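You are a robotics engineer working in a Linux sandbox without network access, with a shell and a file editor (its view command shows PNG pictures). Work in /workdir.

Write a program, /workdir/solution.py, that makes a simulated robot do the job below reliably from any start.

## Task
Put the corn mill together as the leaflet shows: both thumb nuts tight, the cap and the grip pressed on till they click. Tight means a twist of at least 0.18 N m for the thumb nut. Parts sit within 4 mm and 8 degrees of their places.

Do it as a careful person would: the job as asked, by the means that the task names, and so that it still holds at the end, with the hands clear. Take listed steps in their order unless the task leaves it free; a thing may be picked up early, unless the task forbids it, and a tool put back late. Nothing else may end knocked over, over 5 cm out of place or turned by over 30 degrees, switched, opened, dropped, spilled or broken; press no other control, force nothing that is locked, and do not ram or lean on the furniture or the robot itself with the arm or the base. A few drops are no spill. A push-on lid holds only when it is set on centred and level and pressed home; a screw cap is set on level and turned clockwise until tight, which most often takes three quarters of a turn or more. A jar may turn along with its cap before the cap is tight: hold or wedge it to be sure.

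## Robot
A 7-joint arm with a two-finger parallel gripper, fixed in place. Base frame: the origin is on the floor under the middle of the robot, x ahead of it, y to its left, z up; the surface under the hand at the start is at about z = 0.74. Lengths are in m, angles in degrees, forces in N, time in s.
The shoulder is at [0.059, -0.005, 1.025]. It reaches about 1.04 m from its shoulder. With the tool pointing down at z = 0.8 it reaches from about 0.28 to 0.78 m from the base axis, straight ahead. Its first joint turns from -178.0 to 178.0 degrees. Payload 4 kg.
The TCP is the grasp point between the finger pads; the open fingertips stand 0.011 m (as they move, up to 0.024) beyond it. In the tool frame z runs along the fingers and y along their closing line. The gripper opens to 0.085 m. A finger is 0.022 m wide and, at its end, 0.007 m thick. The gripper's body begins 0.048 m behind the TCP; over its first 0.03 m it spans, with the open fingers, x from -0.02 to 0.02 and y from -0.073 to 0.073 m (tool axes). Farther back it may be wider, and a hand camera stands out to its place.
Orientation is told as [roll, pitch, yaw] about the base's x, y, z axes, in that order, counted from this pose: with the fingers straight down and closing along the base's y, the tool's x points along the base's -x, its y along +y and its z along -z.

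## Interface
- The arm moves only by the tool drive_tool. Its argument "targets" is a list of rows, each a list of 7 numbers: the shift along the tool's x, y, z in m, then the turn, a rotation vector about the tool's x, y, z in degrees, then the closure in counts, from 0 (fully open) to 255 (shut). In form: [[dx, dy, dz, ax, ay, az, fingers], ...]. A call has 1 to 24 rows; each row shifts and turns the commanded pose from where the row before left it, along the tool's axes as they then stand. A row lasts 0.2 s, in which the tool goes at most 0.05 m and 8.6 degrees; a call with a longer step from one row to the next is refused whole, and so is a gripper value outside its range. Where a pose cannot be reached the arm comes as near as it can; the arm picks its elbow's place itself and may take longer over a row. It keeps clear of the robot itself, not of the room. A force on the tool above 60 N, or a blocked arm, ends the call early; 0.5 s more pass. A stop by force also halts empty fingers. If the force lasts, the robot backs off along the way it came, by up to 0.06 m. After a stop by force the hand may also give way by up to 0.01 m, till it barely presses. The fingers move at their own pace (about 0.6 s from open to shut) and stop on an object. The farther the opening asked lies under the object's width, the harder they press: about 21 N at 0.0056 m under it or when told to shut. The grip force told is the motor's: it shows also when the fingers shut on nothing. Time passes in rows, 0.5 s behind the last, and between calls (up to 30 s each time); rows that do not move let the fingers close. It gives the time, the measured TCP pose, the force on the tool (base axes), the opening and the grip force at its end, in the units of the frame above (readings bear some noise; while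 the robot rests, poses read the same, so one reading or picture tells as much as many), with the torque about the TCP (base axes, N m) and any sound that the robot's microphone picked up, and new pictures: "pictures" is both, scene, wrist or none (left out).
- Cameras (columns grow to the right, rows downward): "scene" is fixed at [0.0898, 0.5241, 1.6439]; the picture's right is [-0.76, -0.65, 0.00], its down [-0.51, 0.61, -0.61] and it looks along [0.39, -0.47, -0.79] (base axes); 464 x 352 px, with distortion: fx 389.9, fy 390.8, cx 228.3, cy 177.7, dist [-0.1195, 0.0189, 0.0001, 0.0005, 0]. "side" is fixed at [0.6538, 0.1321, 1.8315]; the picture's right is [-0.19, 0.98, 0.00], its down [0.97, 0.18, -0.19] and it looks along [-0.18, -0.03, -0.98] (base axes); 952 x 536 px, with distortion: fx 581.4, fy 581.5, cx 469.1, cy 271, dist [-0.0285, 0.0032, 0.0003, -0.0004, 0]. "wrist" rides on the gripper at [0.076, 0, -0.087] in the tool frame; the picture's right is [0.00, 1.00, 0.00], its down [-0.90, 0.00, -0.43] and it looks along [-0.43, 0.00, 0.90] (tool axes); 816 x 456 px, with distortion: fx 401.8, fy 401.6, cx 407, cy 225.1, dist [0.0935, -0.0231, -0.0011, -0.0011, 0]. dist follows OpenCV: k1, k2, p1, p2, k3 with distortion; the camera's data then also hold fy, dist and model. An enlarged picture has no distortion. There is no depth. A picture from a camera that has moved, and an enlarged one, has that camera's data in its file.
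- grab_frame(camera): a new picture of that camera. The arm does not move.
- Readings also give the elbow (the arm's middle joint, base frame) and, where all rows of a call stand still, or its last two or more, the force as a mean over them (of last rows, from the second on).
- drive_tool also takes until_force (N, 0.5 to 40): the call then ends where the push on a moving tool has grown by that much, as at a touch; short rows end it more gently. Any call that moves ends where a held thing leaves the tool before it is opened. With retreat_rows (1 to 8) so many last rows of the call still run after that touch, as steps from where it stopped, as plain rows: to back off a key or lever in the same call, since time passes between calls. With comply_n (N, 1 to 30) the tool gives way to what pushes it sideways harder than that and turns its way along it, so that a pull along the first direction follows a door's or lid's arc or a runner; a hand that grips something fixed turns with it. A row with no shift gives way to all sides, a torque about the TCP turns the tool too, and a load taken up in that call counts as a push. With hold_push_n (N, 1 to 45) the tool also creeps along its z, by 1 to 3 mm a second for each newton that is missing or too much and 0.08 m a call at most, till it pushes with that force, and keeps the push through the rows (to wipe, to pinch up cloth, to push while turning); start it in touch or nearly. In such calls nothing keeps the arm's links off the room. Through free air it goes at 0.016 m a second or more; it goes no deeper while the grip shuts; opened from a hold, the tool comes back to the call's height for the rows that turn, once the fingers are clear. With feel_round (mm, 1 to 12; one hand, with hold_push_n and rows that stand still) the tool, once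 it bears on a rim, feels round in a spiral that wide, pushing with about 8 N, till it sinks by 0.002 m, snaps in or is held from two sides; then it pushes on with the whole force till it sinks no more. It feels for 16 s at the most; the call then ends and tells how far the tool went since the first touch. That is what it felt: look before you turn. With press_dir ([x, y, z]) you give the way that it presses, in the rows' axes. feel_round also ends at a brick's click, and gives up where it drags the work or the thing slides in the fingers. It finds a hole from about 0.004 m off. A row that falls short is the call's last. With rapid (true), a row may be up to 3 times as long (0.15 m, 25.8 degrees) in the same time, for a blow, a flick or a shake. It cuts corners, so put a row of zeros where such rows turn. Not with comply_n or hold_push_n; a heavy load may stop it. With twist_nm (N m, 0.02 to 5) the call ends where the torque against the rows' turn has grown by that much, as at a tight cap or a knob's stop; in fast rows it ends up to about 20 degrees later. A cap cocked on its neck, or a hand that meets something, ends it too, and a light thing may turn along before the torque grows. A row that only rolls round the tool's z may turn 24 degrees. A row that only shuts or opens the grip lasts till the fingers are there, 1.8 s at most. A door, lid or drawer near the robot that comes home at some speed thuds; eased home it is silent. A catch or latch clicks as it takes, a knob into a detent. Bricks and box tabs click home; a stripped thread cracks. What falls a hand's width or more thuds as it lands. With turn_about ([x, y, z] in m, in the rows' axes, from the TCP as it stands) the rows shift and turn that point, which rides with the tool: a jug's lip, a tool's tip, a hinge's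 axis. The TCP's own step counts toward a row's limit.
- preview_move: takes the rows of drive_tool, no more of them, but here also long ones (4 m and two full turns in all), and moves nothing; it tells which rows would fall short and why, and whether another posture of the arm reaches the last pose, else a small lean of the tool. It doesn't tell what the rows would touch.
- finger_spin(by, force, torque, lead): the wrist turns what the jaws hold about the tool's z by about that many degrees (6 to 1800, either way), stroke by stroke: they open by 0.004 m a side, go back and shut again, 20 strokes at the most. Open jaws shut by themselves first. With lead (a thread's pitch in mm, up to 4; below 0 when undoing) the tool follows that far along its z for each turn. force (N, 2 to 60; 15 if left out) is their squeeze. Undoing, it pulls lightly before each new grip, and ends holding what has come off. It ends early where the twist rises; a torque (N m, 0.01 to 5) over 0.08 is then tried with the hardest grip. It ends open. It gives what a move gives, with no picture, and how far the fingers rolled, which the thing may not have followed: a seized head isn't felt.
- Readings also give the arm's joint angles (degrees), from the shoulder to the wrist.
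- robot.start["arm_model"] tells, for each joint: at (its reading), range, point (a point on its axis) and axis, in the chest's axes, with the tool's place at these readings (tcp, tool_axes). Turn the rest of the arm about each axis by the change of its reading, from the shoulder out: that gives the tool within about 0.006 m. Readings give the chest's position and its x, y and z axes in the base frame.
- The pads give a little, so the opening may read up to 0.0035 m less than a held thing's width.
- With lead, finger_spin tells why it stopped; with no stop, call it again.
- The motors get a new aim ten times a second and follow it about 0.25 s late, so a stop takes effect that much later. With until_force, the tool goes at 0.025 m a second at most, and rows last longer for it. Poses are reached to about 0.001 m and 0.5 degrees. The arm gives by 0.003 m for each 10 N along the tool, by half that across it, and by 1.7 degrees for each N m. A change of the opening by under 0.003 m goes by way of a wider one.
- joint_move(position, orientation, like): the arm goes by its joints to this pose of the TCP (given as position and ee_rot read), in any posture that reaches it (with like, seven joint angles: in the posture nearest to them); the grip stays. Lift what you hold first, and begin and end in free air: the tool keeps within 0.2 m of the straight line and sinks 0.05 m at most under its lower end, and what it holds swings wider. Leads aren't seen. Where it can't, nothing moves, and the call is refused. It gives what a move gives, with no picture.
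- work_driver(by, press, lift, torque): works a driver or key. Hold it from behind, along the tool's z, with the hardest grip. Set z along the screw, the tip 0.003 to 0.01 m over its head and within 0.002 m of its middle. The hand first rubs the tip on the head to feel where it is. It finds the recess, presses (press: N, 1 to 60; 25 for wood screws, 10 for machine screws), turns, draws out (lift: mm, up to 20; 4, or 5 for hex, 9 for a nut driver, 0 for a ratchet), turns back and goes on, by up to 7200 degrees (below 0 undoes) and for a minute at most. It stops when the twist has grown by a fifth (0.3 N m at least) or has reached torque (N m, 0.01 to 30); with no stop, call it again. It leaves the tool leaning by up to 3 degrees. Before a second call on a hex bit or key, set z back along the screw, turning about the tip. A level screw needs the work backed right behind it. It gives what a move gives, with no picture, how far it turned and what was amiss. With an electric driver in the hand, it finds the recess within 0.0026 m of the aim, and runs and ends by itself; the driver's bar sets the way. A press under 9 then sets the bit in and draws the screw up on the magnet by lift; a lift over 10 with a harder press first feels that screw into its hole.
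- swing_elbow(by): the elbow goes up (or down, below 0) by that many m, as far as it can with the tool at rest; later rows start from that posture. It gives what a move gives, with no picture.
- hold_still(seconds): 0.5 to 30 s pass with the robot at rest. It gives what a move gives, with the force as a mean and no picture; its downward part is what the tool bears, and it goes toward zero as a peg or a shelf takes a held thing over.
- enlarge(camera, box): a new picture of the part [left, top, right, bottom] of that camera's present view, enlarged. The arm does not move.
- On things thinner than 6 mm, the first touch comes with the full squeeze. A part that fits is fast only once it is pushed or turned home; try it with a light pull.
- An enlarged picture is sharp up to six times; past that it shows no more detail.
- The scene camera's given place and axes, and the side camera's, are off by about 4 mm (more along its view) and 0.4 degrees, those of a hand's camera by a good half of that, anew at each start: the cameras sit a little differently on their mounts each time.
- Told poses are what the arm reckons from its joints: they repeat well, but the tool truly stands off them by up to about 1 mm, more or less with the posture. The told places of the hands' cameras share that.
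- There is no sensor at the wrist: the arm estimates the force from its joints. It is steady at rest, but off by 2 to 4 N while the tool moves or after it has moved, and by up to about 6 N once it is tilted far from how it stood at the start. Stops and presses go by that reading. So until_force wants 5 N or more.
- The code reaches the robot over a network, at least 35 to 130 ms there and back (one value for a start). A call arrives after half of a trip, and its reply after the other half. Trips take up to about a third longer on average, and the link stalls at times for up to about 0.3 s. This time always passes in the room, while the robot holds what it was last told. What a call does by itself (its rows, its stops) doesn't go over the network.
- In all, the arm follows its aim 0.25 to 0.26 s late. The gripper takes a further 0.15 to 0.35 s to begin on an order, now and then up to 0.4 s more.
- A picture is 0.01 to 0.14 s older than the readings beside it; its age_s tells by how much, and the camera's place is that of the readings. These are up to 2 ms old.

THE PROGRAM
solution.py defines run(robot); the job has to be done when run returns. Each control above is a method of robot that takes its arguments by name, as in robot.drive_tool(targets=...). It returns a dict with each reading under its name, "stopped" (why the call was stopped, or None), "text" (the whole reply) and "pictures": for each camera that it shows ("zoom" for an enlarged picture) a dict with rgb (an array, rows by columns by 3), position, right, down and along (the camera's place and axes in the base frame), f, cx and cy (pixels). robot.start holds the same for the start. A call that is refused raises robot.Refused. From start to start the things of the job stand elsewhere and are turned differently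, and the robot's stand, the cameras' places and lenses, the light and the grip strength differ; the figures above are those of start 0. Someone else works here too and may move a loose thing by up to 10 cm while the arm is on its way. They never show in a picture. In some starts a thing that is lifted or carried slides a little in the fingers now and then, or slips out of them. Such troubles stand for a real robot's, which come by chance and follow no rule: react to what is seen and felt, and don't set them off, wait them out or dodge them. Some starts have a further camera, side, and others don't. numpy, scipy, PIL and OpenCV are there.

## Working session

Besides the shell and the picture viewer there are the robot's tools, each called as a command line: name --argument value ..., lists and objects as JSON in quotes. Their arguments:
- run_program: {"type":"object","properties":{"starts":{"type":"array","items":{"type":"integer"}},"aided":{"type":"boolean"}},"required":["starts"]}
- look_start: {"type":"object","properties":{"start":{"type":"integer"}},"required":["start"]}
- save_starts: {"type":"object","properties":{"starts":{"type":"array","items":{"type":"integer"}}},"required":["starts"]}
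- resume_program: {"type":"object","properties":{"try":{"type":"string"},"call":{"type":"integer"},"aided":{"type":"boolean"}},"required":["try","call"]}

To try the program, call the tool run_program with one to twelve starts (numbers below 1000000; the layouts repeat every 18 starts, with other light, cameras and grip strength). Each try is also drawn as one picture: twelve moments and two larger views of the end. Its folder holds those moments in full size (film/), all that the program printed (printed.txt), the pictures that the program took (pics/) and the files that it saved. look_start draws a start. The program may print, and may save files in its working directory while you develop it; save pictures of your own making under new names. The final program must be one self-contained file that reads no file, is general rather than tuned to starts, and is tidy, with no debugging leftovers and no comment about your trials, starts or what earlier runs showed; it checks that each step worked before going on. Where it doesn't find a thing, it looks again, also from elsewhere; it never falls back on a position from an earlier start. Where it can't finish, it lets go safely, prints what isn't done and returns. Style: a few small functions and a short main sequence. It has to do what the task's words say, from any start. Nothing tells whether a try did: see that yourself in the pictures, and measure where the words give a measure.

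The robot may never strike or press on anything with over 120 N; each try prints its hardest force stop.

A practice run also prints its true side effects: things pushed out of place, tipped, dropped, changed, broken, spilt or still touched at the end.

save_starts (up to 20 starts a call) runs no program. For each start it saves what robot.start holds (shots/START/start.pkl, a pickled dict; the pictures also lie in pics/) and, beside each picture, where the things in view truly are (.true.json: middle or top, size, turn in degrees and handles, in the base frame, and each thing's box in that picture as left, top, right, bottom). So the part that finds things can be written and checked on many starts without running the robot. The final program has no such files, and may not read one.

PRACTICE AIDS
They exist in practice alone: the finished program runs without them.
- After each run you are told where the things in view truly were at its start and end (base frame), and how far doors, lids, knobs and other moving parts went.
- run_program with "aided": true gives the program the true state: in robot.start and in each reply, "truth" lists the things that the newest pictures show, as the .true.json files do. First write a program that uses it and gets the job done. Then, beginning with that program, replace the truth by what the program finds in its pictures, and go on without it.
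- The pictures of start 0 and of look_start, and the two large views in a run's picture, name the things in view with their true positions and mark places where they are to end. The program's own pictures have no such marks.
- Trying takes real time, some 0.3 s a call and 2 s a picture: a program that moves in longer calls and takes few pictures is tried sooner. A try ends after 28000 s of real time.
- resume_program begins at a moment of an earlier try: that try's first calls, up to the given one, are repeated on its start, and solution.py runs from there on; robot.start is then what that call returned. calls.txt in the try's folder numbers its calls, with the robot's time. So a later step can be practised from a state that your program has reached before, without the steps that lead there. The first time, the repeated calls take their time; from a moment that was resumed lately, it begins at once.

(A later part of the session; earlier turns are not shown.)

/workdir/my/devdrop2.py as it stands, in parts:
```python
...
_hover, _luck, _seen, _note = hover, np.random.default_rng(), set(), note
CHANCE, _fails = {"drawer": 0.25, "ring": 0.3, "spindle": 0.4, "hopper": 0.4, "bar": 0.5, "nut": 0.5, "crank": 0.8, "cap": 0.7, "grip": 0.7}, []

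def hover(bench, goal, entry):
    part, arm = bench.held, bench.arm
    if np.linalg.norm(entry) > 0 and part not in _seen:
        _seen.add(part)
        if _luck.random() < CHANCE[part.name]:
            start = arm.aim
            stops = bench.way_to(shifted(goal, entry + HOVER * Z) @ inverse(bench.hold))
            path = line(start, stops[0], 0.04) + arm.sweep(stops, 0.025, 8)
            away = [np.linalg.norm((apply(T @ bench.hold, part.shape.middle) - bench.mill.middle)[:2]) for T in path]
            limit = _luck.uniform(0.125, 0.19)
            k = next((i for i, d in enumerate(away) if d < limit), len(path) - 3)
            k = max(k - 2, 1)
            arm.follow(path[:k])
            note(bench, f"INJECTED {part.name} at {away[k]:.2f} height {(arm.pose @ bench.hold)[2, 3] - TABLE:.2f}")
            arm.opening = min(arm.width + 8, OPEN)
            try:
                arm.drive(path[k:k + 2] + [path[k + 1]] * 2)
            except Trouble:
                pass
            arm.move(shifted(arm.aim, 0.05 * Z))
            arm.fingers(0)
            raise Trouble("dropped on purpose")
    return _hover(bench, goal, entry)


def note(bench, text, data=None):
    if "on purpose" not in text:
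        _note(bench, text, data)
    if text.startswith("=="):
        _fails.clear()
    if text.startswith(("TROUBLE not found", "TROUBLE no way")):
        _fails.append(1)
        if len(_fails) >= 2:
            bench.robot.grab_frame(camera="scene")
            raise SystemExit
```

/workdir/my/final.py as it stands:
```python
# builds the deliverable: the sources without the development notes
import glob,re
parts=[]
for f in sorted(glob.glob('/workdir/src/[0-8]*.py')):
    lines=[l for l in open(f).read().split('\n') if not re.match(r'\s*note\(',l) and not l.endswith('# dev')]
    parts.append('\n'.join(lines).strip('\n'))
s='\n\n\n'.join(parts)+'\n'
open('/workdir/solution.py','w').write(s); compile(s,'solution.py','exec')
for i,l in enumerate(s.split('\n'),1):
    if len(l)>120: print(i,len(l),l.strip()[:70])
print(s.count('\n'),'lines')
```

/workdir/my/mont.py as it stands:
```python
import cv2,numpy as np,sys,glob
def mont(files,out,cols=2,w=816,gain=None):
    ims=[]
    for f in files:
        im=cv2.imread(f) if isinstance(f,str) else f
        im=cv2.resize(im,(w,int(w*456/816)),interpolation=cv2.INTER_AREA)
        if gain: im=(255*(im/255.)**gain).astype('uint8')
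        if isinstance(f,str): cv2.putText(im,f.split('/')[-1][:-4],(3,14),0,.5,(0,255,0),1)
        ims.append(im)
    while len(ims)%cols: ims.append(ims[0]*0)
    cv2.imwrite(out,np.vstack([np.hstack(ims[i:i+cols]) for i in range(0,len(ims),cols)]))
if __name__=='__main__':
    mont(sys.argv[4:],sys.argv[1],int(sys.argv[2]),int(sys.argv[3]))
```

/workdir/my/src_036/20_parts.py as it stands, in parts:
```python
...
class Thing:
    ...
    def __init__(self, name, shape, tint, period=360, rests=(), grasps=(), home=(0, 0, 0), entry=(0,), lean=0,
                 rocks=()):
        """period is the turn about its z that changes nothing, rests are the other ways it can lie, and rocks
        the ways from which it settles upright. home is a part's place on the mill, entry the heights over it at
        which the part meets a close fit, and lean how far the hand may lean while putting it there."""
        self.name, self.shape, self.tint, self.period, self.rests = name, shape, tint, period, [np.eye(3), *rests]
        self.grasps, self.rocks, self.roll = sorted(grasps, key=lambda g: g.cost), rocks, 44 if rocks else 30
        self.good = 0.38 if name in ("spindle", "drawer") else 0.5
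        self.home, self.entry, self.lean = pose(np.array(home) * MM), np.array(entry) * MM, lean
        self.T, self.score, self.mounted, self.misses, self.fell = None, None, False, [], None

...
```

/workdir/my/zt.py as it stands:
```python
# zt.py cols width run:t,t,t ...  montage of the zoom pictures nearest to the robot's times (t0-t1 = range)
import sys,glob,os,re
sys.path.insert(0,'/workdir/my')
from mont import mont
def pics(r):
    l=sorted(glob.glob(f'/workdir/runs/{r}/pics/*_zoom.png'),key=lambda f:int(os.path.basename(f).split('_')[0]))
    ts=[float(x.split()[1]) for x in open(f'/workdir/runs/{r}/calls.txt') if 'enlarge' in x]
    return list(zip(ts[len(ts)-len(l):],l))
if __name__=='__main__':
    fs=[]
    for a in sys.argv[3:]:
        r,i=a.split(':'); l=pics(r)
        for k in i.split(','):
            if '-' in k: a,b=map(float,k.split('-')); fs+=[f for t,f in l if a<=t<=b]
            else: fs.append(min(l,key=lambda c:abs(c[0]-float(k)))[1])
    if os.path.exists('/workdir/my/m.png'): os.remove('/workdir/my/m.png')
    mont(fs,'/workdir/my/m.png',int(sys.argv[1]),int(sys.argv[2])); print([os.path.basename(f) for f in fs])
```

```bash
cd /workdir; sed -i 's/self.good = 0.38 if/self.good = 0.4 if/' src/20_parts.py; grep -n "self.good" src/20_parts.py; python3 - <<'EOF'
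s=open('/workdir/my/devdrop2.py').read()
s=s.replace('''if text.startswith(("TROUBLE not found", "TROUBLE no way")):''','''if "not to be found" in text or text.startswith("TROUBLE no way"):''')
s=s.replace('''{"drawer": 0.25, "ring": 0.3, "spindle": 0.4, "hopper": 0.4, "bar": 0.5, "nut": 0.5, "crank": 0.8, "cap": 0.7, "grip": 0.7}''','''{"drawer": 0.1, "ring": 0.2, "spindle": 0.9, "hopper": 0.3, "bar": 0.5, "nut": 0.2, "crank": 0.6, "cap": 0.2, "grip": 0.2}''')
s=s.replace("_luck.uniform(0.125, 0.19)","_luck.uniform(0.07, 0.16)")
open('/workdir/my/devdrop3.py','w').write(s)
EOF
my/build.sh my/devtail.py my/devdrop3.py
```

```text
152:        self.good = 0.4 if name in ("spindle", "drawer") else 0.5
```

run_program --starts '[252,254,257,259,262,264,266,269]'

```text
start 252: the program ran to its end; ended at 1474 s after 751 calls; force stops 0; side effects: none; picture: runs/041_start252/film.png
truly, at the start (base frame, m): mill body middle [0.636, 0.107, 0.825], turned -87.0 degrees; meal drawer middle [0.467, 0.183, 0.76], turned 64.0 degrees; burr ring middle [0.44, 0.31, 0.753], turned -177.0 degrees; burr spindle middle [0.571, 0.467, 0.815], turned 133.0 degrees; copper hopper middle [0.623, 0.334, 0.778], turned -174.0 degrees; bridge bar middle [0.705, -0.16, 0.757], turned -90.0 degrees; mill crank middle [0.595, -0.202, 0.767], turned 149.0 degrees; thumb nut middle [0.54, -0.025, 0.75], turned 114.0 degrees; thumb nut middle [0.471, -0.203, 0.747], turned -70.0 degrees; spindle cap middle [0.722, -0.051, 0.761], turned 91.0 degrees; crank grip middle [0.386, -0.117, 0.754], turned -72.0 degrees; crank board middle [0.615, -0.16, 0.746], turned -90.0 degrees
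truly, at the end (base frame, m): mill body middle [0.636, 0.107, 0.825], turned -87.0 degrees; meal drawer middle [0.611, 0.107, 0.774], turned -87.0 degrees; burr ring middle [0.636, 0.108, 0.835], turned 0.0 degrees; burr spindle middle [0.637, 0.107, 0.885], turned -88.0 degrees; copper hopper middle [0.636, 0.108, 0.858], turned 167.0 degrees; bridge bar middle [0.636, 0.107, 0.897], turned 93.0 degrees; mill crank middle [0.64, 0.059, 0.934], turned -87.0 degrees; thumb nut middle [0.632, 0.175, 0.909], turned -98.0 degrees; thumb nut middle [0.639, 0.039, 0.909], turned 139.0 degrees; spindle cap middle [0.637, 0.107, 0.948], turned -161.0 degrees; crank grip middle [0.642, 0.011, 0.947], turned -156.0 degrees; mill leaflet middle [0.878, 0.053, 0.873], turned -89.0 degrees
[296] INJECTED spindle at 0.14 height 0.19; Mounting the spindle: dropped on purpose.
[772] INJECTED nut at 0.14 height 0.18; Mounting the nut: dropped on purpose.
Mounting the crank: stopped in row 10: the held thing left the tool.
Mounting the crank: stopped in row 9: the held thing left the tool.
Mounting the grip: stopped in row 7: the held thing left the tool.
The mill is put together.

start 254: the program ran to its end; ended at 2132 s after 1145 calls; force stops 0; side effects: mill ring was dropped, not set down; mill spindle was dropped, not set down; mill bridge was dropped, not set down; picture: runs/041_start254/film.png
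truly, at the start (base frame, m): mill body middle [0.67, 0.01, 0.825], turned 81.0 degrees; meal drawer middle [0.581, 0.375, 0.772], turned 24.0 degrees; burr ring middle [0.448, 0.066, 0.753], turned -70.0 degrees; burr spindle middle [0.677, 0.226, 0.815], turned 116.0 degrees; copper hopper middle [0.708, 0.431, 0.774], turned 50.0 degrees; bridge bar middle [0.629, -0.136, 0.754], turned -170.0 degrees; mill crank middle [0.495, -0.092, 0.755], turned -61.0 degrees; thumb nut middle [0.46, -0.235, 0.747], turned 107.0 degrees; thumb nut middle [0.518, -0.212, 0.759], turned -122.0 degrees; spindle cap middle [0.637, -0.326, 0.761], turned 138.0 degrees; crank grip middle [0.651, -0.379, 0.773], turned -54.0 degrees
truly, at the end (base frame, m): mill body middle [0.576, 0.007, 0.825], turned 82.0 degrees; meal drawer middle [0.601, 0.004, 0.774], turned 82.0 degrees; burr ring middle [0.575, 0.007, 0.835], turned -143.0 degrees; burr spindle middle [0.576, 0.007, 0.885], turned -8.0 degrees; copper hopper middle [0.576, 0.008, 0.858], turned -116.0 degrees; bridge bar middle [0.576, 0.007, 0.897], turned -98.0 degrees; mill crank middle [0.583, 0.055, 0.934], turned 82.0 degrees; thumb nut middle [0.585, 0.075, 0.909], turned -37.0 degrees; thumb nut middle [0.566, -0.06, 0.909], turned -29.0 degrees; spindle cap middle [0.576, 0.008, 0.948], turned 85.0 degrees; crank grip middle [0.59, 0.103, 0.947], turned 98.0 degrees; hopper board middle [0.631, 0.275, 0.746], turned -82.0 degrees
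Mounting the drawer: stopped in row 3: the held thing left the tool.
Mounting the drawer: stopped in row 11: the held thing left the tool.
[420] INJECTED ring at 0.15 height 0.20; Mounting the ring: dropped on purpose.
[570] INJECTED spindle at 0.17 height 0.19; Mounting the spindle: dropped on purpose.
Mounting the spindle: stopped in row 8: the held thing left the tool.
[1063] INJECTED bar at 0.14 height 0.24; Mounting the bar: dropped on purpose.
Mounting the bar: the mill is not where it was.
Mounting the crank: stopped in row 10: the held thing left the tool.
Mounting the crank: stopped in row 2: the held thing left the tool.
Mounting the grip: the grip has slid in the fingers.
The mill is put together.

start 257: the program ran to its end; ended at 1253 s after 578 calls; force stops 0; side effects: none; picture: runs/041_start257/film.png
truly, at the start (base frame, m): mill body middle [0.68, 0.088, 0.825], turned -95.0 degrees; meal drawer middle [0.679, 0.31, 0.772], turned -141.0 degrees; burr ring middle [0.474, 0.092, 0.753], turned -135.0 degrees; burr spindle middle [0.511, 0.423, 0.815], turned 89.0 degrees; copper hopper middle [0.439, 0.342, 0.772], turned 168.0 degrees; bridge bar middle [0.793, -0.155, 0.752], turned -2.0 degrees; mill crank middle [0.647, -0.144, 0.767], turned -75.0 degrees; thumb nut middle [0.519, -0.326, 0.747], turned 128.0 degrees; thumb nut middle [0.519, -0.238, 0.759], turned 168.0 degrees; spindle cap middle [0.652, -0.248, 0.761], turned -3.0 degrees; crank grip middle [0.454, -0.056, 0.761], turned -177.0 degrees; crank board middle [0.615, -0.16, 0.746], turned -90.0 degrees
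truly, at the end (base frame, m): mill body middle [0.68, 0.088, 0.825], turned -95.0 degrees; meal drawer middle [0.655, 0.092, 0.774], turned -95.0 degrees; burr ring middle [0.681, 0.088, 0.835], turned -95.0 degrees; burr spindle middle [0.68, 0.088, 0.885], turned -6.0 degrees; copper hopper middle [0.683, 0.088, 0.858], turned -94.0 degrees; bridge bar middle [0.68, 0.088, 0.897], turned -95.0 degrees; mill crank middle [0.675, 0.04, 0.934], turned -95.0 degrees; thumb nut middle [0.673, 0.02, 0.909], turned 153.0 degrees; thumb nut middle [0.686, 0.156, 0.909], turned 30.0 degrees; spindle cap middle [0.68, 0.088, 0.948], turned 67.0 degrees; crank grip middle [0.671, -0.008, 0.947], turned -133.0 degrees; mill leaflet middle [0.883, 0.115, 0.873], turned -93.0 degrees; crank board middle [0.615, -0.16, 0.746], turned -90.0 degrees; hopper board middle [0.597, 0.352, 0.746], turned -99.0 degrees
[278] INJECTED spindle at 0.12 height 0.21; Mounting the spindle: dropped on purpose.
Mounting the hopper: the hopper is not quite in its place.
Mounting the hopper: the hopper is not quite in its place.
[1055] INJECTED crank at 0.12 height 0.22; Mounting the crank: dropped on purpose.
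The mill is put together.

start 259: the program ran to its end; ended at 1739 s after 968 calls; force stops 0; side effects: mill crank was dropped, not set down; mill spindle was dropped, not set down; mill nut0 was dropped, not set down; picture: runs/041_start259/film.png
truly, at the start (base frame, m): mill body middle [0.655, -0.194, 0.825], turned -91.0 degrees; meal drawer middle [0.462, -0.041, 0.769], turned 83.0 degrees; burr ring middle [0.553, 0.117, 0.765], turned 166.0 degrees; burr spindle middle [0.483, -0.143, 0.803], turned 140.0 degrees; copper hopper middle [0.674, 0.164, 0.778], turned -22.0 degrees; bridge bar middle [0.416, -0.504, 0.745], turned 120.0 degrees; mill crank middle [0.475, -0.275, 0.761], turned 116.0 degrees; thumb nut middle [0.535, -0.559, 0.759], turned 117.0 degrees; thumb nut middle [0.64, -0.348, 0.759], turned 62.0 degrees; spindle cap middle [0.525, -0.364, 0.761], turned -20.0 degrees; crank grip middle [0.603, -0.523, 0.773], turned 37.0 degrees; crank board middle [0.629, -0.439, 0.746], turned -91.0 degrees
truly, at the end (base frame, m): mill body middle [0.655, -0.194, 0.825], turned -91.0 degrees; meal drawer middle [0.63, -0.194, 0.774], turned -91.0 degrees; burr ring middle [0.655, -0.194, 0.835], turned -1.0 degrees; burr spindle middle [0.656, -0.194, 0.885], turned -1.0 degrees; copper hopper middle [0.655, -0.195, 0.858], turned 57.0 degrees; bridge bar middle [0.656, -0.195, 0.897], turned 89.0 degrees; mill crank middle [0.655, -0.242, 0.934], turned -91.0 degrees; thumb nut middle [0.657, -0.126, 0.909], turned 164.0 degrees; thumb nut middle [0.654, -0.262, 0.909], turned -59.0 degrees; spindle cap middle [0.656, -0.194, 0.948], turned 83.0 degrees; crank grip middle [0.655, -0.29, 0.947], turned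 32.0 degrees; crank board middle [0.629, -0.439, 0.746], turned -91.0 degrees; mill leaflet middle [0.885, -0.209, 0.873], turned -91.0 degrees
[332] INJECTED spindle at 0.10 height 0.15; Mounting the spindle: dropped on purpose.
Mounting the hopper: the hopper is not quite in its place.
Mounting the hopper: the hopper is not quite in its place.
Mounting the hopper: the hopper is not quite in its place.
Mounting the bar: the fingers did not shut on the bar as they should.
[840] INJECTED nut at 0.16 height 0.23; Mounting the nut: dropped on purpose.
[1478] INJECTED crank at 0.10 height 0.23; Mounting the crank: dropped on purpose.
[1637] INJECTED grip at 0.18 height 0.23; Mounting the grip: dropped on purpose.
The mill is put together.

start 262: the program ran to its end; ended at 1336 s after 660 calls; force stops 0; side effects: none; picture: runs/041_start262/film.png
truly, at the start (base frame, m): mill body middle [0.443, -0.083, 0.825], turned 173.0 degrees; meal drawer middle [0.712, 0.025, 0.768], turned 25.0 degrees; burr ring middle [0.451, 0.15, 0.753], turned -94.0 degrees; burr spindle middle [0.527, 0.225, 0.815], turned -54.0 degrees; copper hopper middle [0.705, 0.28, 0.778], turned 20.0 degrees; bridge bar middle [0.616, -0.371, 0.757], turned 54.0 degrees; mill crank middle [0.609, -0.075, 0.755], turned -82.0 degrees; thumb nut middle [0.747, -0.375, 0.75], turned -23.0 degrees; thumb nut middle [0.753, -0.301, 0.75], turned -96.0 degrees; spindle cap middle [0.537, -0.468, 0.761], turned -111.0 degrees; crank grip middle [0.451, -0.44, 0.754], turned 89.0 degrees; hopper board middle [0.621, 0.178, 0.746], turned -90.0 degrees
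truly, at the end (base frame, m): mill body middle [0.443, -0.083, 0.825], turned 173.0 degrees; meal drawer middle [0.447, -0.059, 0.774], turned 173.0 degrees; burr ring middle [0.444, -0.083, 0.835], turned -109.0 degrees; burr spindle middle [0.444, -0.083, 0.885], turned -7.0 degrees; copper hopper middle [0.443, -0.082, 0.858], turned -6.0 degrees; bridge bar middle [0.443, -0.082, 0.897], turned -7.0 degrees; mill crank middle [0.396, -0.076, 0.934], turned 172.0 degrees; thumb nut middle [0.511, -0.092, 0.909], turned 142.0 degrees; thumb nut middle [0.376, -0.075, 0.909], turned 61.0 degrees; spindle cap middle [0.444, -0.083, 0.948], turned -40.0 degrees; crank grip middle [0.348, -0.069, 0.947], turned 0.0 degrees
Mounting the ring: stopped in row 8: the held thing left the tool.
[337] INJECTED spindle at 0.14 height 0.13; Mounting the spindle: dropped on purpose.
Mounting the crank: stopped in row 7: the held thing left the tool.
Mounting the grip: the grip has slid in the fingers.
The mill is put together.

start 264: the program ran to its end; ended at 1062 s after 468 calls; force stops 0; side effects: none; picture: runs/041_start264/film.png
truly, at the start (base frame, m): mill body middle [0.548, 0.101, 0.825], turned -145.0 degrees; meal drawer middle [0.444, 0.384, 0.76], turned -171.0 degrees; burr ring middle [0.721, 0.145, 0.753], turned -67.0 degrees; burr spindle middle [0.55, 0.471, 0.815], turned -154.0 degrees; copper hopper middle [0.653, 0.347, 0.778], turned 104.0 degrees; bridge bar middle [0.735, -0.093, 0.757], turned -94.0 degrees; mill crank middle [0.642, -0.213, 0.767], turned -77.0 degrees; thumb nut middle [0.46, -0.205, 0.747], turned 119.0 degrees; thumb nut middle [0.475, -0.053, 0.747], turned -121.0 degrees; spindle cap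 middle [0.522, -0.325, 0.749], turned 118.0 degrees; crank grip middle [0.457, -0.101, 0.761], turned 10.0 degrees
truly, at the end (base frame, m): mill body middle [0.548, 0.101, 0.825], turned -145.0 degrees; meal drawer middle [0.533, 0.121, 0.774], turned -145.0 degrees; burr ring middle [0.549, 0.101, 0.835], turned -78.0 degrees; burr spindle middle [0.549, 0.102, 0.885], turned -55.0 degrees; copper hopper middle [0.548, 0.102, 0.858], turned -101.0 degrees; bridge bar middle [0.549, 0.102, 0.897], turned -145.0 degrees; mill crank middle [0.51, 0.075, 0.934], turned -145.0 degrees; thumb nut middle [0.603, 0.141, 0.909], turned -169.0 degrees; thumb nut middle [0.493, 0.062, 0.909], turned -112.0 degrees; spindle cap middle [0.549, 0.102, 0.948], turned -26.0 degrees; crank grip middle [0.47, 0.047, 0.947], turned 19.0 degrees
[392] INJECTED nut at 0.16 height 0.17; Mounting the nut: dropped on purpose.
The mill is put together.

start 266: the program ran to its end; ended at 712 s after 364 calls; force stops 0; side effects: none; picture: runs/041_start266/film.png
truly, at the start (base frame, m): mill body middle [0.692, 0.024, 0.825], turned -88.0 degrees; meal drawer middle [0.743, 0.237, 0.772], turned 128.0 degrees; burr ring middle [0.48, 0.237, 0.753], turned -48.0 degrees; burr spindle middle [0.545, 0.143, 0.803], turned 170.0 degrees; copper hopper middle [0.771, 0.408, 0.772], turned 138.0 degrees; bridge bar middle [0.73, -0.205, 0.757], turned -137.0 degrees; mill crank middle [0.536, -0.076, 0.755], turned 13.0 degrees; thumb nut middle [0.522, -0.003, 0.747], turned 84.0 degrees; thumb nut middle [0.623, -0.287, 0.759], turned 39.0 degrees; spindle cap middle [0.502, -0.192, 0.749], turned -4.0 degrees; crank grip middle [0.701, -0.1, 0.773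], turned 80.0 degrees
truly, at the end (base frame, m): mill body middle [0.692, 0.024, 0.825], turned -88.0 degrees; meal drawer middle [0.449, 0.396, 0.76], turned 180.0 degrees; burr ring middle [0.48, 0.237, 0.753], turned -48.0 degrees; burr spindle middle [0.545, 0.143, 0.803], turned 170.0 degrees; copper hopper middle [0.771, 0.408, 0.772], turned 138.0 degrees; bridge bar middle [0.73, -0.205, 0.757], turned -137.0 degrees; mill crank middle [0.536, -0.076, 0.755], turned 13.0 degrees; thumb nut middle [0.507, -0.301, 0.747], turned 69.0 degrees; thumb nut middle [0.623, -0.287, 0.759], turned 39.0 degrees; spindle cap middle [0.502, -0.192, 0.749], turned -4.0 degrees; crank grip middle [0.701, -0.1, 0.773], turned 80.0 degrees; hopper board middle [0.632, 0.312, 0.746], turned -78.0 degrees
Mounting the drawer: the drawer has slid in the fingers.
Mounting the drawer: the drawer has slid in the fingers.
Mounting the drawer: the drawer has slid in the fingers.
Mounting the drawer: the drawer has slid in the fingers.
Mounting the drawer: the drawer has slid in the fingers.
Mounting the drawer: the drawer has slid in the fingers.
Mounting the drawer: the drawer has slid in the fingers.
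Mounting the drawer: the drawer has slid in the fingers.
Not done: drawer, ring, spindle, hopper, bar, nut, nut, crank, cap, grip.

start 269: the program ran to its end; ended at 1484 s after 802 calls; force stops 0; side effects: none; picture: runs/041_start269/film.png
truly, at the start (base frame, m): mill body middle [0.646, 0.075, 0.825], turned -87.0 degrees; meal drawer middle [0.623, 0.271, 0.772], turned 166.0 degrees; burr ring middle [0.439, 0.366, 0.753], turned -178.0 degrees; burr spindle middle [0.536, 0.455, 0.815], turned -48.0 degrees; copper hopper middle [0.72, 0.429, 0.778], turned 20.0 degrees; bridge bar middle [0.678, -0.18, 0.757], turned -93.0 degrees; mill crank middle [0.569, -0.168, 0.767], turned -160.0 degrees; thumb nut middle [0.451, 0.022, 0.747], turned 59.0 degrees; thumb nut middle [0.646, -0.048, 0.759], turned 127.0 degrees; spindle cap middle [0.557, -0.267, 0.761], turned -69.0 degrees; crank grip middle [0.5, 0.088, 0.761], turned -149.0 degrees; crank board middle [0.615, -0.16, 0.746], turned -90.0 degrees
truly, at the end (base frame, m): mill body middle [0.646, 0.075, 0.825], turned -87.0 degrees; meal drawer middle [0.621, 0.075, 0.774], turned -87.0 degrees; burr ring middle [0.646, 0.076, 0.835], turned -153.0 degrees; burr spindle middle [0.645, 0.075, 0.886], turned -178.0 degrees; copper hopper middle [0.646, 0.075, 0.858], turned 10.0 degrees; bridge bar middle [0.645, 0.076, 0.897], turned -87.0 degrees; mill crank middle [0.647, 0.028, 0.916], turned -88.0 degrees; thumb nut middle [0.643, 0.143, 0.909], turned -99.0 degrees; thumb nut middle [0.649, 0.008, 0.909], turned 39.0 degrees; spindle cap middle [0.557, -0.267, 0.761], turned -69.0 degrees; crank grip middle [0.317, 0.057, 0.754], turned 117.0 degrees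; mill leaflet middle [0.89, 0.072, 0.873], turned -88.0 degrees; crank board middle [0.615, -0.16, 0.746], turned -90.0 degrees; hopper board middle [0.62, 0.346, 0.746], turned -96.0 degrees
[335] INJECTED spindle at 0.15 height 0.21; Mounting the spindle: dropped on purpose.
[1108] INJECTED crank at 0.18 height 0.21; Mounting the crank: dropped on purpose.
Mounting the crank: the crank is not quite in its place.
Mounting the crank: the spindle's square does not turn in line.
Mounting the crank: the spindle's square does not turn in line.
Mounting the crank: the spindle's square does not turn in line.
Mounting the crank: the spindle's square does not turn in line.
Mounting the crank: the spindle's square does not turn in line.
Mounting the crank: the spindle's square does not turn in line.
Not done: crank, cap, grip.
```

```bash
cd /workdir; python3 my/final.py; sed -n '/room:/,$p' runs/041_start266/log.txt | head -50 | cut -c1-130; echo ======; sed -n '/== crank/,$p' runs/041_start269/log.txt | head -42| cut -c1-130; echo =====; sed -n '/== hopper/,/== bar/p' runs/041_start257/log.txt | cut -c1-130; echo =====; sed -n '/== hopper/,/== nut/p' runs/041_start259/log.txt | cut -c1-130
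```

```text
2235 lines
[173] room: tow 0 blocking ['nut']
[184] pick nut cost 0.1 lean 0 seen 0.81/0.82 [0.1 0.1 0. ]
[198]  hold 0.91 0.91 w 27.5 [-0.4  0.   0.2] [-0.   0.7  0. ]
[206]  down [-0.   0.6  0. ]
[210]  put 0.90 [-0.6  0.4 -0. ]
[210] room: tow 0 blocking []
[222] pick drawer cost 0.2 lean 0 seen 0.58/0.51 [0.7 0.1 0.4]
[237]  hold 0.22 0.44 w 56.0 [-6.7  0.   1.8] [ 0.4 24.6  0.2]
[237] TROUBLE the drawer has slid in the fingers
[250]  hold 0.48 0.56 w 56.0 [ 0.1 -0.2  0.4] [-0.   0.2  0.1]
[269]  down [ 0.2  0.1 -0.3]
[273]  put 0.56 [ 0.  -0.1 -0.3]
[275] room: tow 0 blocking []
[286] pick drawer cost 0.2 lean 0 seen 0.58/0.51 [-0.3  0.9 -0. ]
[298]  hold 0.23 0.45 w 56.0 [-6.7 -0.1  1.1] [-0.2 23.6 -0. ]
[298] TROUBLE the drawer has slid in the fingers
[311]  hold 0.47 0.56 w 56.0 [ 0.1 -0.2  0.3] [-0.   0.3  0.1]
[326]  down [ 0.6  0.5 -0.6]
[329]  put 0.54 [ 0.5  0.4 -0.3]
[331] room: tow 0 blocking []
[342] pick drawer cost 0.2 lean 0 seen 0.58/0.51 [-0.1  0.4 -0.1]
[362]  hold 0.21 0.45 w 56.0 [-7.4 -0.1  1. ] [ 0.2 24.   0.1]
[362] TROUBLE the drawer has slid in the fingers
[375]  hold 0.48 0.54 w 56.0 [ 0.  -0.1  0.3] [-0.   0.1  0. ]
[392]  down [ 0.4  0.2 -0.4]
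[395]  put 0.56 [ 0.2  0.2 -0.3]
[397] room: tow 0 blocking []
[407] pick drawer cost 0.2 lean 0 seen 0.59/0.51 [-0.1  0.5 -0.1]
[425]  hold 0.23 0.48 w 56.0 [-6.6  0.   1. ] [ 0.7 24.4  0.2]
[425] TROUBLE the drawer has slid in the fingers
[438]  hold 0.49 0.57 w 56.0 [-0.4 -0.1  0.7] [-0.   0.3  0. ]
[454]  down [ 0.3  0.1 -0.7]
[457]  put 0.57 [-0.2 -0.1 -0.3]
[459] room: tow 0 blocking []
[469] pick drawer cost 0.2 lean 0 seen 0.58/0.51 [ 0.1  1.2 -0. ]
[485]  hold 0.23 0.48 w 56.0 [-6.5 -0.   0.7] [ 0.5 24.1  0.2]
[485] TROUBLE the drawer has slid in the fingers
[498]  hold 0.47 0.54 w 56.0 [-0.5 -0.1  0.6] [ 0.   0.3 -0. ]
[515]  down [-0.3 -1.  -0.4]
[519]  put 0.57 [-0.5 -0.8 -0.3]
[521] room: tow 0 blocking []
[531] pick drawer cost 0.2 lean 0 seen 0.58/0.51 [ 0.   0.5 -0.1]
[550]  hold 0.23 0.48 w 56.0 [-6.2  0.   0.7] [ 0.6 23.8  0.2]
[550] TROUBLE the drawer has slid in the fingers
[563]  hold 0.48 0.55 w 56.0 [-0.4 -0.1  0.7] [0.  0.6 0. ]
[580]  down [ 0.3 -0.6 -0.5]
[584]  put 0.56 [-0.1 -0.7 -0.3]
[586] room: tow 0 blocking []
[595] pick drawer cost 0.2 lean 0 seen 0.58/0.51 [-0.   1.  -0.1]
[610]  hold 0.20 0.45 w 56.0 [-7.4 -0.1  1.3] [-0.1 24.6 -0.2]
======
[1072] == crank cpu 92 q [-20.5, 51.8, -59.0, 54.6, 42.6, 91.7, -34.1]
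[1087]  pinch 7.6
[1095] pick crank cost 0.4 lean 0 seen 0.81/0.73 [-0.1 -0.2 -0.1]
[1108] INJECTED crank at 0.18 height 0.21
[1133] forgetting grip 0.01
[1145] inspect grip: grip 0.69 at [0.333 0.07  0.752] tilt 84
[1151] inspect crank: crank 0.59 at [ 0.64  -0.094  0.753] tilt 5
[1168]  pinch 7.6
[1177] pick crank cost 0.5 lean 0 seen 0.62/0.59 [ 0.1 -0.   0.1]
[1198]  hold 0.77 0.77 w 24.0 [-2.3  0.  -0. ] [0.  4.1 0. ]
[1198]  base 0.74 [-0.8  0.6 -0. ]
[1209]  down [ 0.  -0.1  2.3]
[1214]  confirm 0.62 [ 2.7 -0.2  0.4] 0.3
[1220]  again 0.66 [ 1.1 -0.8  3.5] 2.0
[1220] TROUBLE the crank is not quite in its place
[1237]  pinch 24.0
[1246]  pinch 24.0
[1256]  pinch 24.0
[1266]  pinch 24.0
[1270] TROUBLE the spindle's square does not turn in line
[1279]  pinch 24.0
[1288]  pinch 24.0
[1294]  pinch 24.0
[1304]  pinch 24.0
[1308] TROUBLE the spindle's square does not turn in line
[1322]  pinch 24.0
[1331]  pinch 24.0
[1341]  pinch 24.0
[1350]  pinch 24.0
[1354] TROUBLE the spindle's square does not turn in line
[1365]  pinch 24.0
[1375]  pinch 24.0
[1384]  pinch 24.0
[1393]  pinch 24.0
[1397] TROUBLE the spindle's square does not turn in line
[1409]  pinch 24.0
[1418]  pinch 24.0
[1428]  pinch 24.0
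[1437]  pinch 24.0
[1441] TROUBLE the spindle's square does not turn in line
[1451]  pinch 24.0
[1457]  pinch 24.0
=====
[366] == hopper cpu 51 q [4.2, 48.4, -11.1, 45.5, 8.3, 86.7, 72.4]
[373] pick hopper cost 0.8 lean 24 seen 0.85/0.90 [-0.3 -0.3 -0.6]
[392]  hold 0.86 0.86 w 5.6 [ 2.9 -0.  -1.1] [-1.1 -0.7  0.2]
[392]  base 0.62 [-1.3  1.5  0. ]
[408]  down [ 0.1 -0.1 14. ]
[427]  felt [ 4.1 -1.5 -1.2] None
[432]  confirm 0.86 [-1.3 -4.4 -0.5] 0.8
[440]  again 0.89 [-0.8 -3.9  0.3] 4.4
[440] TROUBLE the hopper is not quite in its place
[445] == spindle cpu 54 q [18.0, 33.5, 24.9, 60.7, -14.1, 76.9, -58.7]
[445]  confirm 0.55 [-0.8 -0.4 -0. ] 0.2
[445] == hopper cpu 54 q [18.0, 33.5, 24.9, 60.7, -14.1, 76.9, -58.7]
[445]  confirm 0.88 [-1.   2.6 -0.1] 1.4
[451]  again 0.90 [-0.3  2.6  0.5] 6.2
[451] TROUBLE the hopper is not quite in its place
[456] == spindle cpu 55 q [7.8, 42.1, -21.0, 45.5, 23.1, 87.0, 10.1]
[456]  confirm 0.57 [-0.1 -0.3  0. ] 0.3
[456] == hopper cpu 55 q [7.8, 42.1, -21.0, 45.5, 23.1, 87.0, 10.1]
[456]  confirm 0.93 [-0.1  2.5 -0.1] 1.1
[460]  again 0.91 [-0.5  2.5  0.4] 5.5
[460] == bar cpu 56 q [-4.0, 38.5, -12.3, 59.1, 2.7, 72.4, -38.0]
=====
[481] == hopper cpu 69 q [-25.7, 49.4, -23.6, 45.5, 18.7, 87.7, 97.5]
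[489] pick hopper cost 1.1 lean -24 seen 0.84/0.88 [ 0.4  0.9 -0.6]
[502]  hold 0.82 0.82 w 5.8 [ 2.8 -0.1 -1.7] [ 0.2 -0.2  0.2]
[502]  base 0.62 [-0.6 -0.7  0. ]
[519]  down [-0.1 -0.8 16.6]
[526]  felt [-0.8  2.6  1.6] stopped in row 3: it sank and bears again, or is held from two sides; 
[529]  confirm 0.87 [4.  1.3 0.3] 0.1
[537]  again 0.88 [3.8 1.8 0.3] 3.5
[537] TROUBLE the hopper is not quite in its place
[541] == spindle cpu 72 q [-14.4, 53.6, -23.7, 22.7, 32.0, 103.4, -19.1]
[541]  confirm 0.62 [-0.4 -0.9  0. ] 0.7
[541] == hopper cpu 72 q [-14.4, 53.6, -23.7, 22.7, 32.0, 103.4, -19.1]
[547] pick hopper cost 1.1 lean -24 seen 0.86/0.88 [ 0.2 -0.1  0.1]
[556]  hold 0.82 0.82 w 5.8 [ 3.2 -0.  -1.4] [ 0.4 -1.3  0.1]
[556]  base 0.60 [-0.3 -0.6  0. ]
[572]  down [ 0.1 -0.3 16.8]
[578]  felt [-2.   3.5  0.7] stopped in row 3: it sank and bears again, or is held from two sides; 
[583]  confirm 0.87 [2.1 3.1 0.3] 0.2
[592]  again 0.90 [1.3 3.3 0.6] 5.0
[592] TROUBLE the hopper is not quite in its place
[596] == spindle cpu 76 q [-23.3, 48.5, -23.1, 31.9, 15.1, 103.5, 130.5]
[596]  confirm 0.56 [-0.1 -0.9 -0. ] 0.6
[596] == hopper cpu 76 q [-23.3, 48.5, -23.1, 31.9, 15.1, 103.5, 130.5]
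[605] pick hopper cost 1.1 lean -24 seen 0.88/0.88 [ 0.4  0.5 -0.1]
[615]  hold 0.83 0.83 w 5.8 [ 3.3  0.  -1.4] [ 0.7 -2.1 -0. ]
[615]  base 0.58 [-0.4 -0.8  0. ]
[632]  down [ 0.3 -0.6 17. ]
[638]  felt [-1.   3.2  0.9] stopped in row 3: it sank and bears again, or is held from two sides; 
[642]  confirm 0.89 [3.  2.  0.2] 0.1
[649]  again 0.85 [2.4 2.8 0.2] 3.2
[649] TROUBLE the hopper is not quite in its place
[653] == spindle cpu 79 q [-17.6, 42.5, -21.4, 45.4, 25.6, 87.2, 4.9]
[653]  confirm 0.63 [-0.3 -0.9  0. ] 0.5
[653] == hopper cpu 79 q [-17.6, 42.5, -21.4, 45.4, 25.6, 87.2, 4.9]
[658] pick hopper cost 1.1 lean 24 seen 0.89/0.88 [0.1 0.3 0. ]
[675]  hold 0.83 0.83 w 3.2 [-5.4 -0.4  0.1] [-1.4  3.  -0.8]
[675]  base 0.60 [-0.3  0.8  0.1]
[694]  down [-0.9 -2.  -1. ]
[699]  confirm 0.93 [ 1.3  0.2 -0.2] 0.3
[699] == bar cpu 81 q [-41.7, 51.8, -27.9, 50.2, 2.5, 74.7, 67.6]
[703] pick bar cost 0.1 lean 0 seen 0.93/0.86 [-0.   0.1  0. ]
[716]  width 0.0
[716] TROUBLE the fingers did not shut on the bar as they should
[745] inspect bar: bar 0.93 at [ 0.416 -0.41   0.74 ] tilt 0
[750] pick bar cost 0.1 lean 0 seen 0.94/0.93 [-0.   0.4  0.1]
[760]  hold 0.86 0.86 w 24.0 [-0.4  0.  -0.2] [-0.   0.1 -0. ]
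[760]  base 0.62 [-0.5 -0.5 -0. ]
[769]  down [ 0.4 -0.1 34.4]
[773]  pin 0.82 [-0.98  1.16  0.  ] left [0.38 0.94 0.7 ]
[784]  down [0.7 0.1 0.8]
[788]  confirm 0.85 [0.1 0.8 0.3] 0.1
[788] == nut cpu 86 q [-16.3, 48.0, 5.3, 44.6, -3.8, 87.6, -71.3]
```

```bash
cd /workdir; sed -n 140,380p src/70_steps.py
```

```text
def thread_bar(bench, goal, dodge):
    """Lowers the held bar over the spindle's square, centres its hole on the pin, and takes it past the shoulder."""
    arm, spindle = bench.arm, bench.parts[2]
    if lower(bench, goal, [0.0555], beyond=-0.035) < 0.038:
        view = bench.picture(apply(spindle.T, PIN.hull), 0.012)
        loose, bar = spread([2, 2, 0.05], 0.05), view.tool @ bench.hold
        pin, matched = fit(PIN, spindle.T, [view], loose, (3, 2, 1, 0.5, 0.25), [(BAR, bar)])
        bar, _ = fit(BAR, bar, [view], loose, (1, 0.5, 0.25), [(PIN, pin)])
        offset = (apply(pin, PIN.middle) - bar[:3, 3]) * [1, 1, 0] * (matched > 0.35)
        centred = shifted(arm.pose, offset + 0.6 * dodge)
        arm.settle(centred, bench.hold[:3, 3], 0.25 * MM)
        note(bench, f" pin {matched:.2f} {(offset / MM).round(2)} left {((arm.pose - centred)[:3, 3] / MM).round(2)}")
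        arm.feel(shifted(arm.aim, -0.011 * Z))
    return height_over(bench, goal)


def seat(bench, part, base, home, short=4.5 * MM):
    """Fetches a part and lowers it to its home on the base, or at most short over it. Returns where that home is."""
    arm, up = bench.arm, home[:3, 2]
    goal = fetch(bench, part, part.alike(home), part.entry[0] * up)
    for dodge in (0 * X, 0 * X, *(turn(Z, a) @ X * 0.7 * MM for a in (0, 180, 90, 270))):
        view = hover(bench, goal, part.entry[0] * up)
        insist_on_grasp(bench, goal, part.entry[0] * up)
        aim = aim_at(bench, goal, base, view)
        if part.name != "bar":
            height = lower(bench, shifted(aim, dodge), part.entry, up, 7 * MM if base is bench.mill else 2 * MM)
        elif (height := thread_bar(bench, aim, dodge)) < 0.027:
            height = lower(bench, shifted(aim, dodge), part.entry[1:])
        rim = min(part.entry[0], 0.024 if part.name == "bar" else 0.03) + 3 * MM
        while short < height < rim and not arm.clicked:
            arm.feel_round(-up)
            rim, height = height - 2 * MM, height_over(bench, aim, up)
            note(bench, f" felt {(((arm.pose @ bench.hold) - aim)[:3, 3] / MM).round(1)} {str(arm.reading['stopped'])[:70]}")
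        if -4.5 * MM < height < short or arm.clicked:
            return aim
        arm.move(shifted(arm.aim, (part.entry[0] + 0.012 - height) * up), 0.01)
    bench.mill.score = None
    raise Trouble(f"the {part.name} does not go down into its place")


def set_on(bench, part, settling=np.eye(4)):
    """Sets a part that just rests there in its place on the mill."""
    home = home_of(bench, part)
    if not part.mounted:
        home = seat(bench, part, bench.mill, home)
        let_go(bench)
    confirm(bench, part, home @ settling)


def enter(bench, tool, out):
    """Sets the held drawer's end on the sill, and slides it on to this tool pose. Returns whether it got there."""
    arm, before = bench.arm, shifted(tool, 0.062 * out + 0.011 * Z)
    if arm.feel(before, step=4 * MM):
        return False
    arm.settle(before, apply(bench.hold, DRAWER.high * Y), 0.5 * MM)
    before = shifted(arm.aim, -0.011 * Z)
    for inward in (0, 0.062):
        arm.feel(shifted(before, -inward * out), 8, 4 * MM)
    note(bench, f" in {((arm.pose - tool)[:3, 3] @ bench.mill.T[:3, :3] / MM).round(1)}")
    if np.linalg.norm(arm.pose[:3, 3] - tool[:3, 3]) < 0.012:
        return True
    arm.move(before, 0.01)
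    return False


def slide_in(bench, drawer):
    """Slides the drawer into its opening, trying a little to each side if need be, and lets go of it there."""
    make_room(bench)
    side, out = bench.mill.T[:3, 0], -bench.mill.T[:3, 1]
    goal = fetch(bench, drawer, [bench.mill.T @ drawer.home @ DIPPED], DRAWER_RUN * out)
    hover(bench, goal, DRAWER_RUN * out)
    insist_on_grasp(bench, goal, DRAWER_RUN * out)
    tool = goal @ inverse(bench.hold)
    if not any(enter(bench, shifted(tool, dodge * MM * side), out) for dodge in (0, 1.7, -1.7, 3.4, -3.4)):
        bench.arm.move(shifted(tool, DRAWER_RUN * out + 0.011 * Z), 0.01)
        bench.mill.score = None
        raise Trouble("the drawer does not go into its opening")
    let_go(bench)
    drawer.mounted = True


def fit_drawer(bench, drawer):
    """Slides the drawer in, and pushes it home with the backs of the shut fingers."""
    arm, again = bench.arm, drawer.mounted
    if not again:
        slide_in(bench, drawer)
    start, end = min(([upright(bench.mill.T, (0, y, 46), yaw) for y in (-158, -90)] for yaw in (90, -90)),
                     key=lambda poses: sum(map(bench.pose_cost, poses)))
    bench.travel(bench.raised(backed(start, 0.06), 0), 0)
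    if not arm.feel(start, 8, 5 * MM):
        arm.feel(end, 8, 3 * MM)
    beyond = (inverse(bench.mill.T) @ arm.pose)[1, 3] + 96.5 * MM
    note(bench, f" pushed {beyond / MM:.1f}")
    arm.move(blend(arm.aim, start, 0.2), 0.01)
    arm.move(bench.raised(backed(arm.aim, 0.09), 0), 0.02)
    if abs(beyond) > 3 * MM:
        bench.mill.score = None
        if again and beyond > 0:
            forget(drawer)
        raise Trouble("the drawer is not pushed home")
    drawer.T = bench.mill.T @ drawer.home


def spin(bench, by, torque):
    """Turns the nut between the fingers on. Returns whether the twist has reached the torque."""
    stopped = bench.arm.call("finger_spin", by=by, force=15, torque=torque, lead=1) or ""
    bench.arm.aim, bench.arm.opening = bench.arm.pose, 42
    note(bench, f" spin {bench.arm.reading.get('fingers rolled')} {stopped}")
    if stopped and "twist" not in stopped:
        raise Trouble(f"the nut does not turn on: {stopped}")
    return bool(stopped)


def fit_nut(bench, nut):
    """Sets a thumb nut on its stud, and turns it down till it is tight."""
    arm = bench.arm
    if not nut.mounted:
        nut.T = seat(bench, nut, bench.mill, home_of(bench, nut), 7.8 * MM)
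        bench.held, nut.mounted = None, True
        if np.linalg.norm(bench.hold[:2, 3]) < 1.5 * MM and tilt_of(bench.hold) > 177:
            spin(bench, 360, 0.2)
        else:
            arm.fingers(42)
    else:
        nut.T = home_of(bench, nut)
        bench.travel(min((upright(nut.T, (0, 0, 70), yaw) for yaw in range(0, 360, 30)), key=bench.pose_cost), 42)
    for _ in range(8):
        T = pose(apply(nut.T, (4 + fingertip(28)) * MM * Z), swing(arm.aim[:3, 2], -Z) @ arm.aim[:3, :3])
        arm.feel(T, 10, 4 * MM)
        arm.settle(T, within=0.5 * MM)
        if tight := spin(bench, 720, 0.2):
            spin(bench, 60, 0.33)
            break
    arm.move(bench.raised(backed(arm.aim, 0.065), 0), 0.02)
    arm.unroll()
    if not tight:
        raise Trouble("the nut does not get tight")
    confirm(bench, nut, nut.T)


def square_spindle(bench):
    """Turns the spindle's square in line with the bar, by pinching it."""
    arm = bench.arm
    T = min((upright(bench.mill.T, (0, 0, 184 + fingertip(8)), yaw) for yaw in range(0, 360, 90)),
            key=lambda T: sum(bench.pose_cost(T @ pose(R=turn(Z, a))) for a in (0, 30)))
    bench.travel(bench.raised(backed(T, 0.04), 0), 24)
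    if not arm.feel(T, 8, 5 * MM):
        for _ in range(4):
            arm.settle(T)
            arm.fingers(0)
            note(bench, f" pinch {arm.width:.1f}")
            square = arm.width < 8.2
            arm.move(arm.aim @ pose(R=turn(Z, 0 if square else 27)))
            arm.fingers(24)
            arm.move(T)
            if square:
                return arm.move(bench.raised(backed(T, 0.04), 0), 0.02)
    raise Trouble("the spindle's square does not turn in line")


def fit_crank(bench, crank):
    if not crank.mounted:
        square_spindle(bench)
        set_on(bench, crank, SAG)


def swing_crank(bench, T):
    """Notes a new pose of the crank, which takes the grip along."""
    crank, _, grip = bench.parts[7:]
    crank.T = T
    if grip.mounted:
        grip.T = T @ inverse(crank.home) @ grip.home


def inspect_crank(bench, crank):
    """Finds how far the mounted crank has swung from the bar, and how it sags."""
    home, views = bench.mill.T @ crank.home, two_looks(bench, crank, crank.T, 0.28)
    for yaws in ([heading((inverse(home) @ crank.T)[:3, 0])], range(-180, 180, 6)):
        T, matched = max((fit(CRANK, home @ pose(R=turn(Z, yaw)) @ SAG, views, spread([1, 1, 0.4], [0.4, 1.5, 4]),
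                              (4, 2, 1, 0.5, 0.3), bench.others(crank), home[:3, :3] @ turn(Z, yaw), pivot=0 * Z)
                          for yaw in yaws), key=lambda c: c[1])
        off = inverse(home) @ T
        note(bench, f" crank {matched:.2f} {(off[:3, 3] / MM).round(1)} {np.degrees(rotvec(off[:3, :3])).round(1)}")
        if matched > 0.45:
            swing_crank(bench, T)
            return heading(off[:3, 0])
    bench.mill.score = None
    raise Trouble("the crank does not show on the spindle")


def true_crank(bench, crank):
    """Swings the mounted crank in line with the bar if it is not, by a pinch on its arm."""
    arm = bench.arm
    for _ in range(10):
        swung = inspect_crank(bench, crank)
        if abs(swung) < 3.5:
            return
        step = np.clip(swung, -25, 25)
        line_up = bench.mill.T @ pose(R=turn(Z, swung - step))
        T = min((upright(line_up, (36, 0, 182 + fingertip(13)), yaw) for yaw in (0, 180)), key=bench.pose_cost)
        bench.travel(bench.raised(backed(T, 0.07), 0), 30 + 1.8 * abs(step))
        if not arm.feel(T, 8, 5 * MM):
            arm.settle(T)
            for opening in (*np.arange(arm.opening, 16, -8), 0, 26):
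                arm.fingers(opening)
            swing_crank(bench, line_up @ crank.home @ SAG)
        arm.move(bench.raised(backed(T, 0.07), 0), 0.02)
    raise Trouble("the crank does not swing in line")


def press_on(bench, part):
    """Sets the cap or the grip on its pin, and presses till it clicks."""
    arm, crank = bench.arm, bench.parts[7]
    true_crank(bench, crank)
    home = home_of(bench, part)
    if not part.mounted:
        arm.clicked = False
        home = seat(bench, part, crank, home, 5 * MM)
        for _ in range(6):
            if not arm.clicked:
                arm.drive([shifted(arm.aim, -1.5 * MM * Z)])
                note(bench, f" press {(((arm.pose @ bench.hold) - home)[:3, 3] / MM).round(1)} {arm.reading['force']} {arm.clicked}")
        let_go(bench)
        part.mounted = arm.clicked
        if not arm.clicked:
            confirm(bench, part, home)
    if not arm.clicked:
        top = part.shape.high[2] / MM + fingertip(0)
        T = min((upright(home, (0, 0, top), yaw) for yaw in range(0, 360, 30)), key=bench.pose_cost)
        bench.travel(bench.raised(backed(T, 0.02), 0), 0)
        arm.feel(backed(T, -0.008), 20, MM)
        arm.move(bench.raised(backed(T, 0.05), 0), 0.02)
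    if not arm.clicked:
        raise Trouble(f"the {part.name} has not clicked")
    if part.name == "grip":
        true_crank(bench, crank)


STEPS = {"drawer": fit_drawer, "nut": fit_nut, "crank": fit_crank, "cap": press_on, "grip": press_on}
```

```bash
cd /workdir; python3 my/zt.py 3 620 041_start266:222,237,250 041_start269:1177,1198,1214,1217,1220,1151
```

```text
['137_zoom.png', '148_zoom.png', '152_zoom.png', '586_zoom.png', '604_zoom.png', '616_zoom.png', '618_zoom.png', '621_zoom.png', '574_zoom.png']
```

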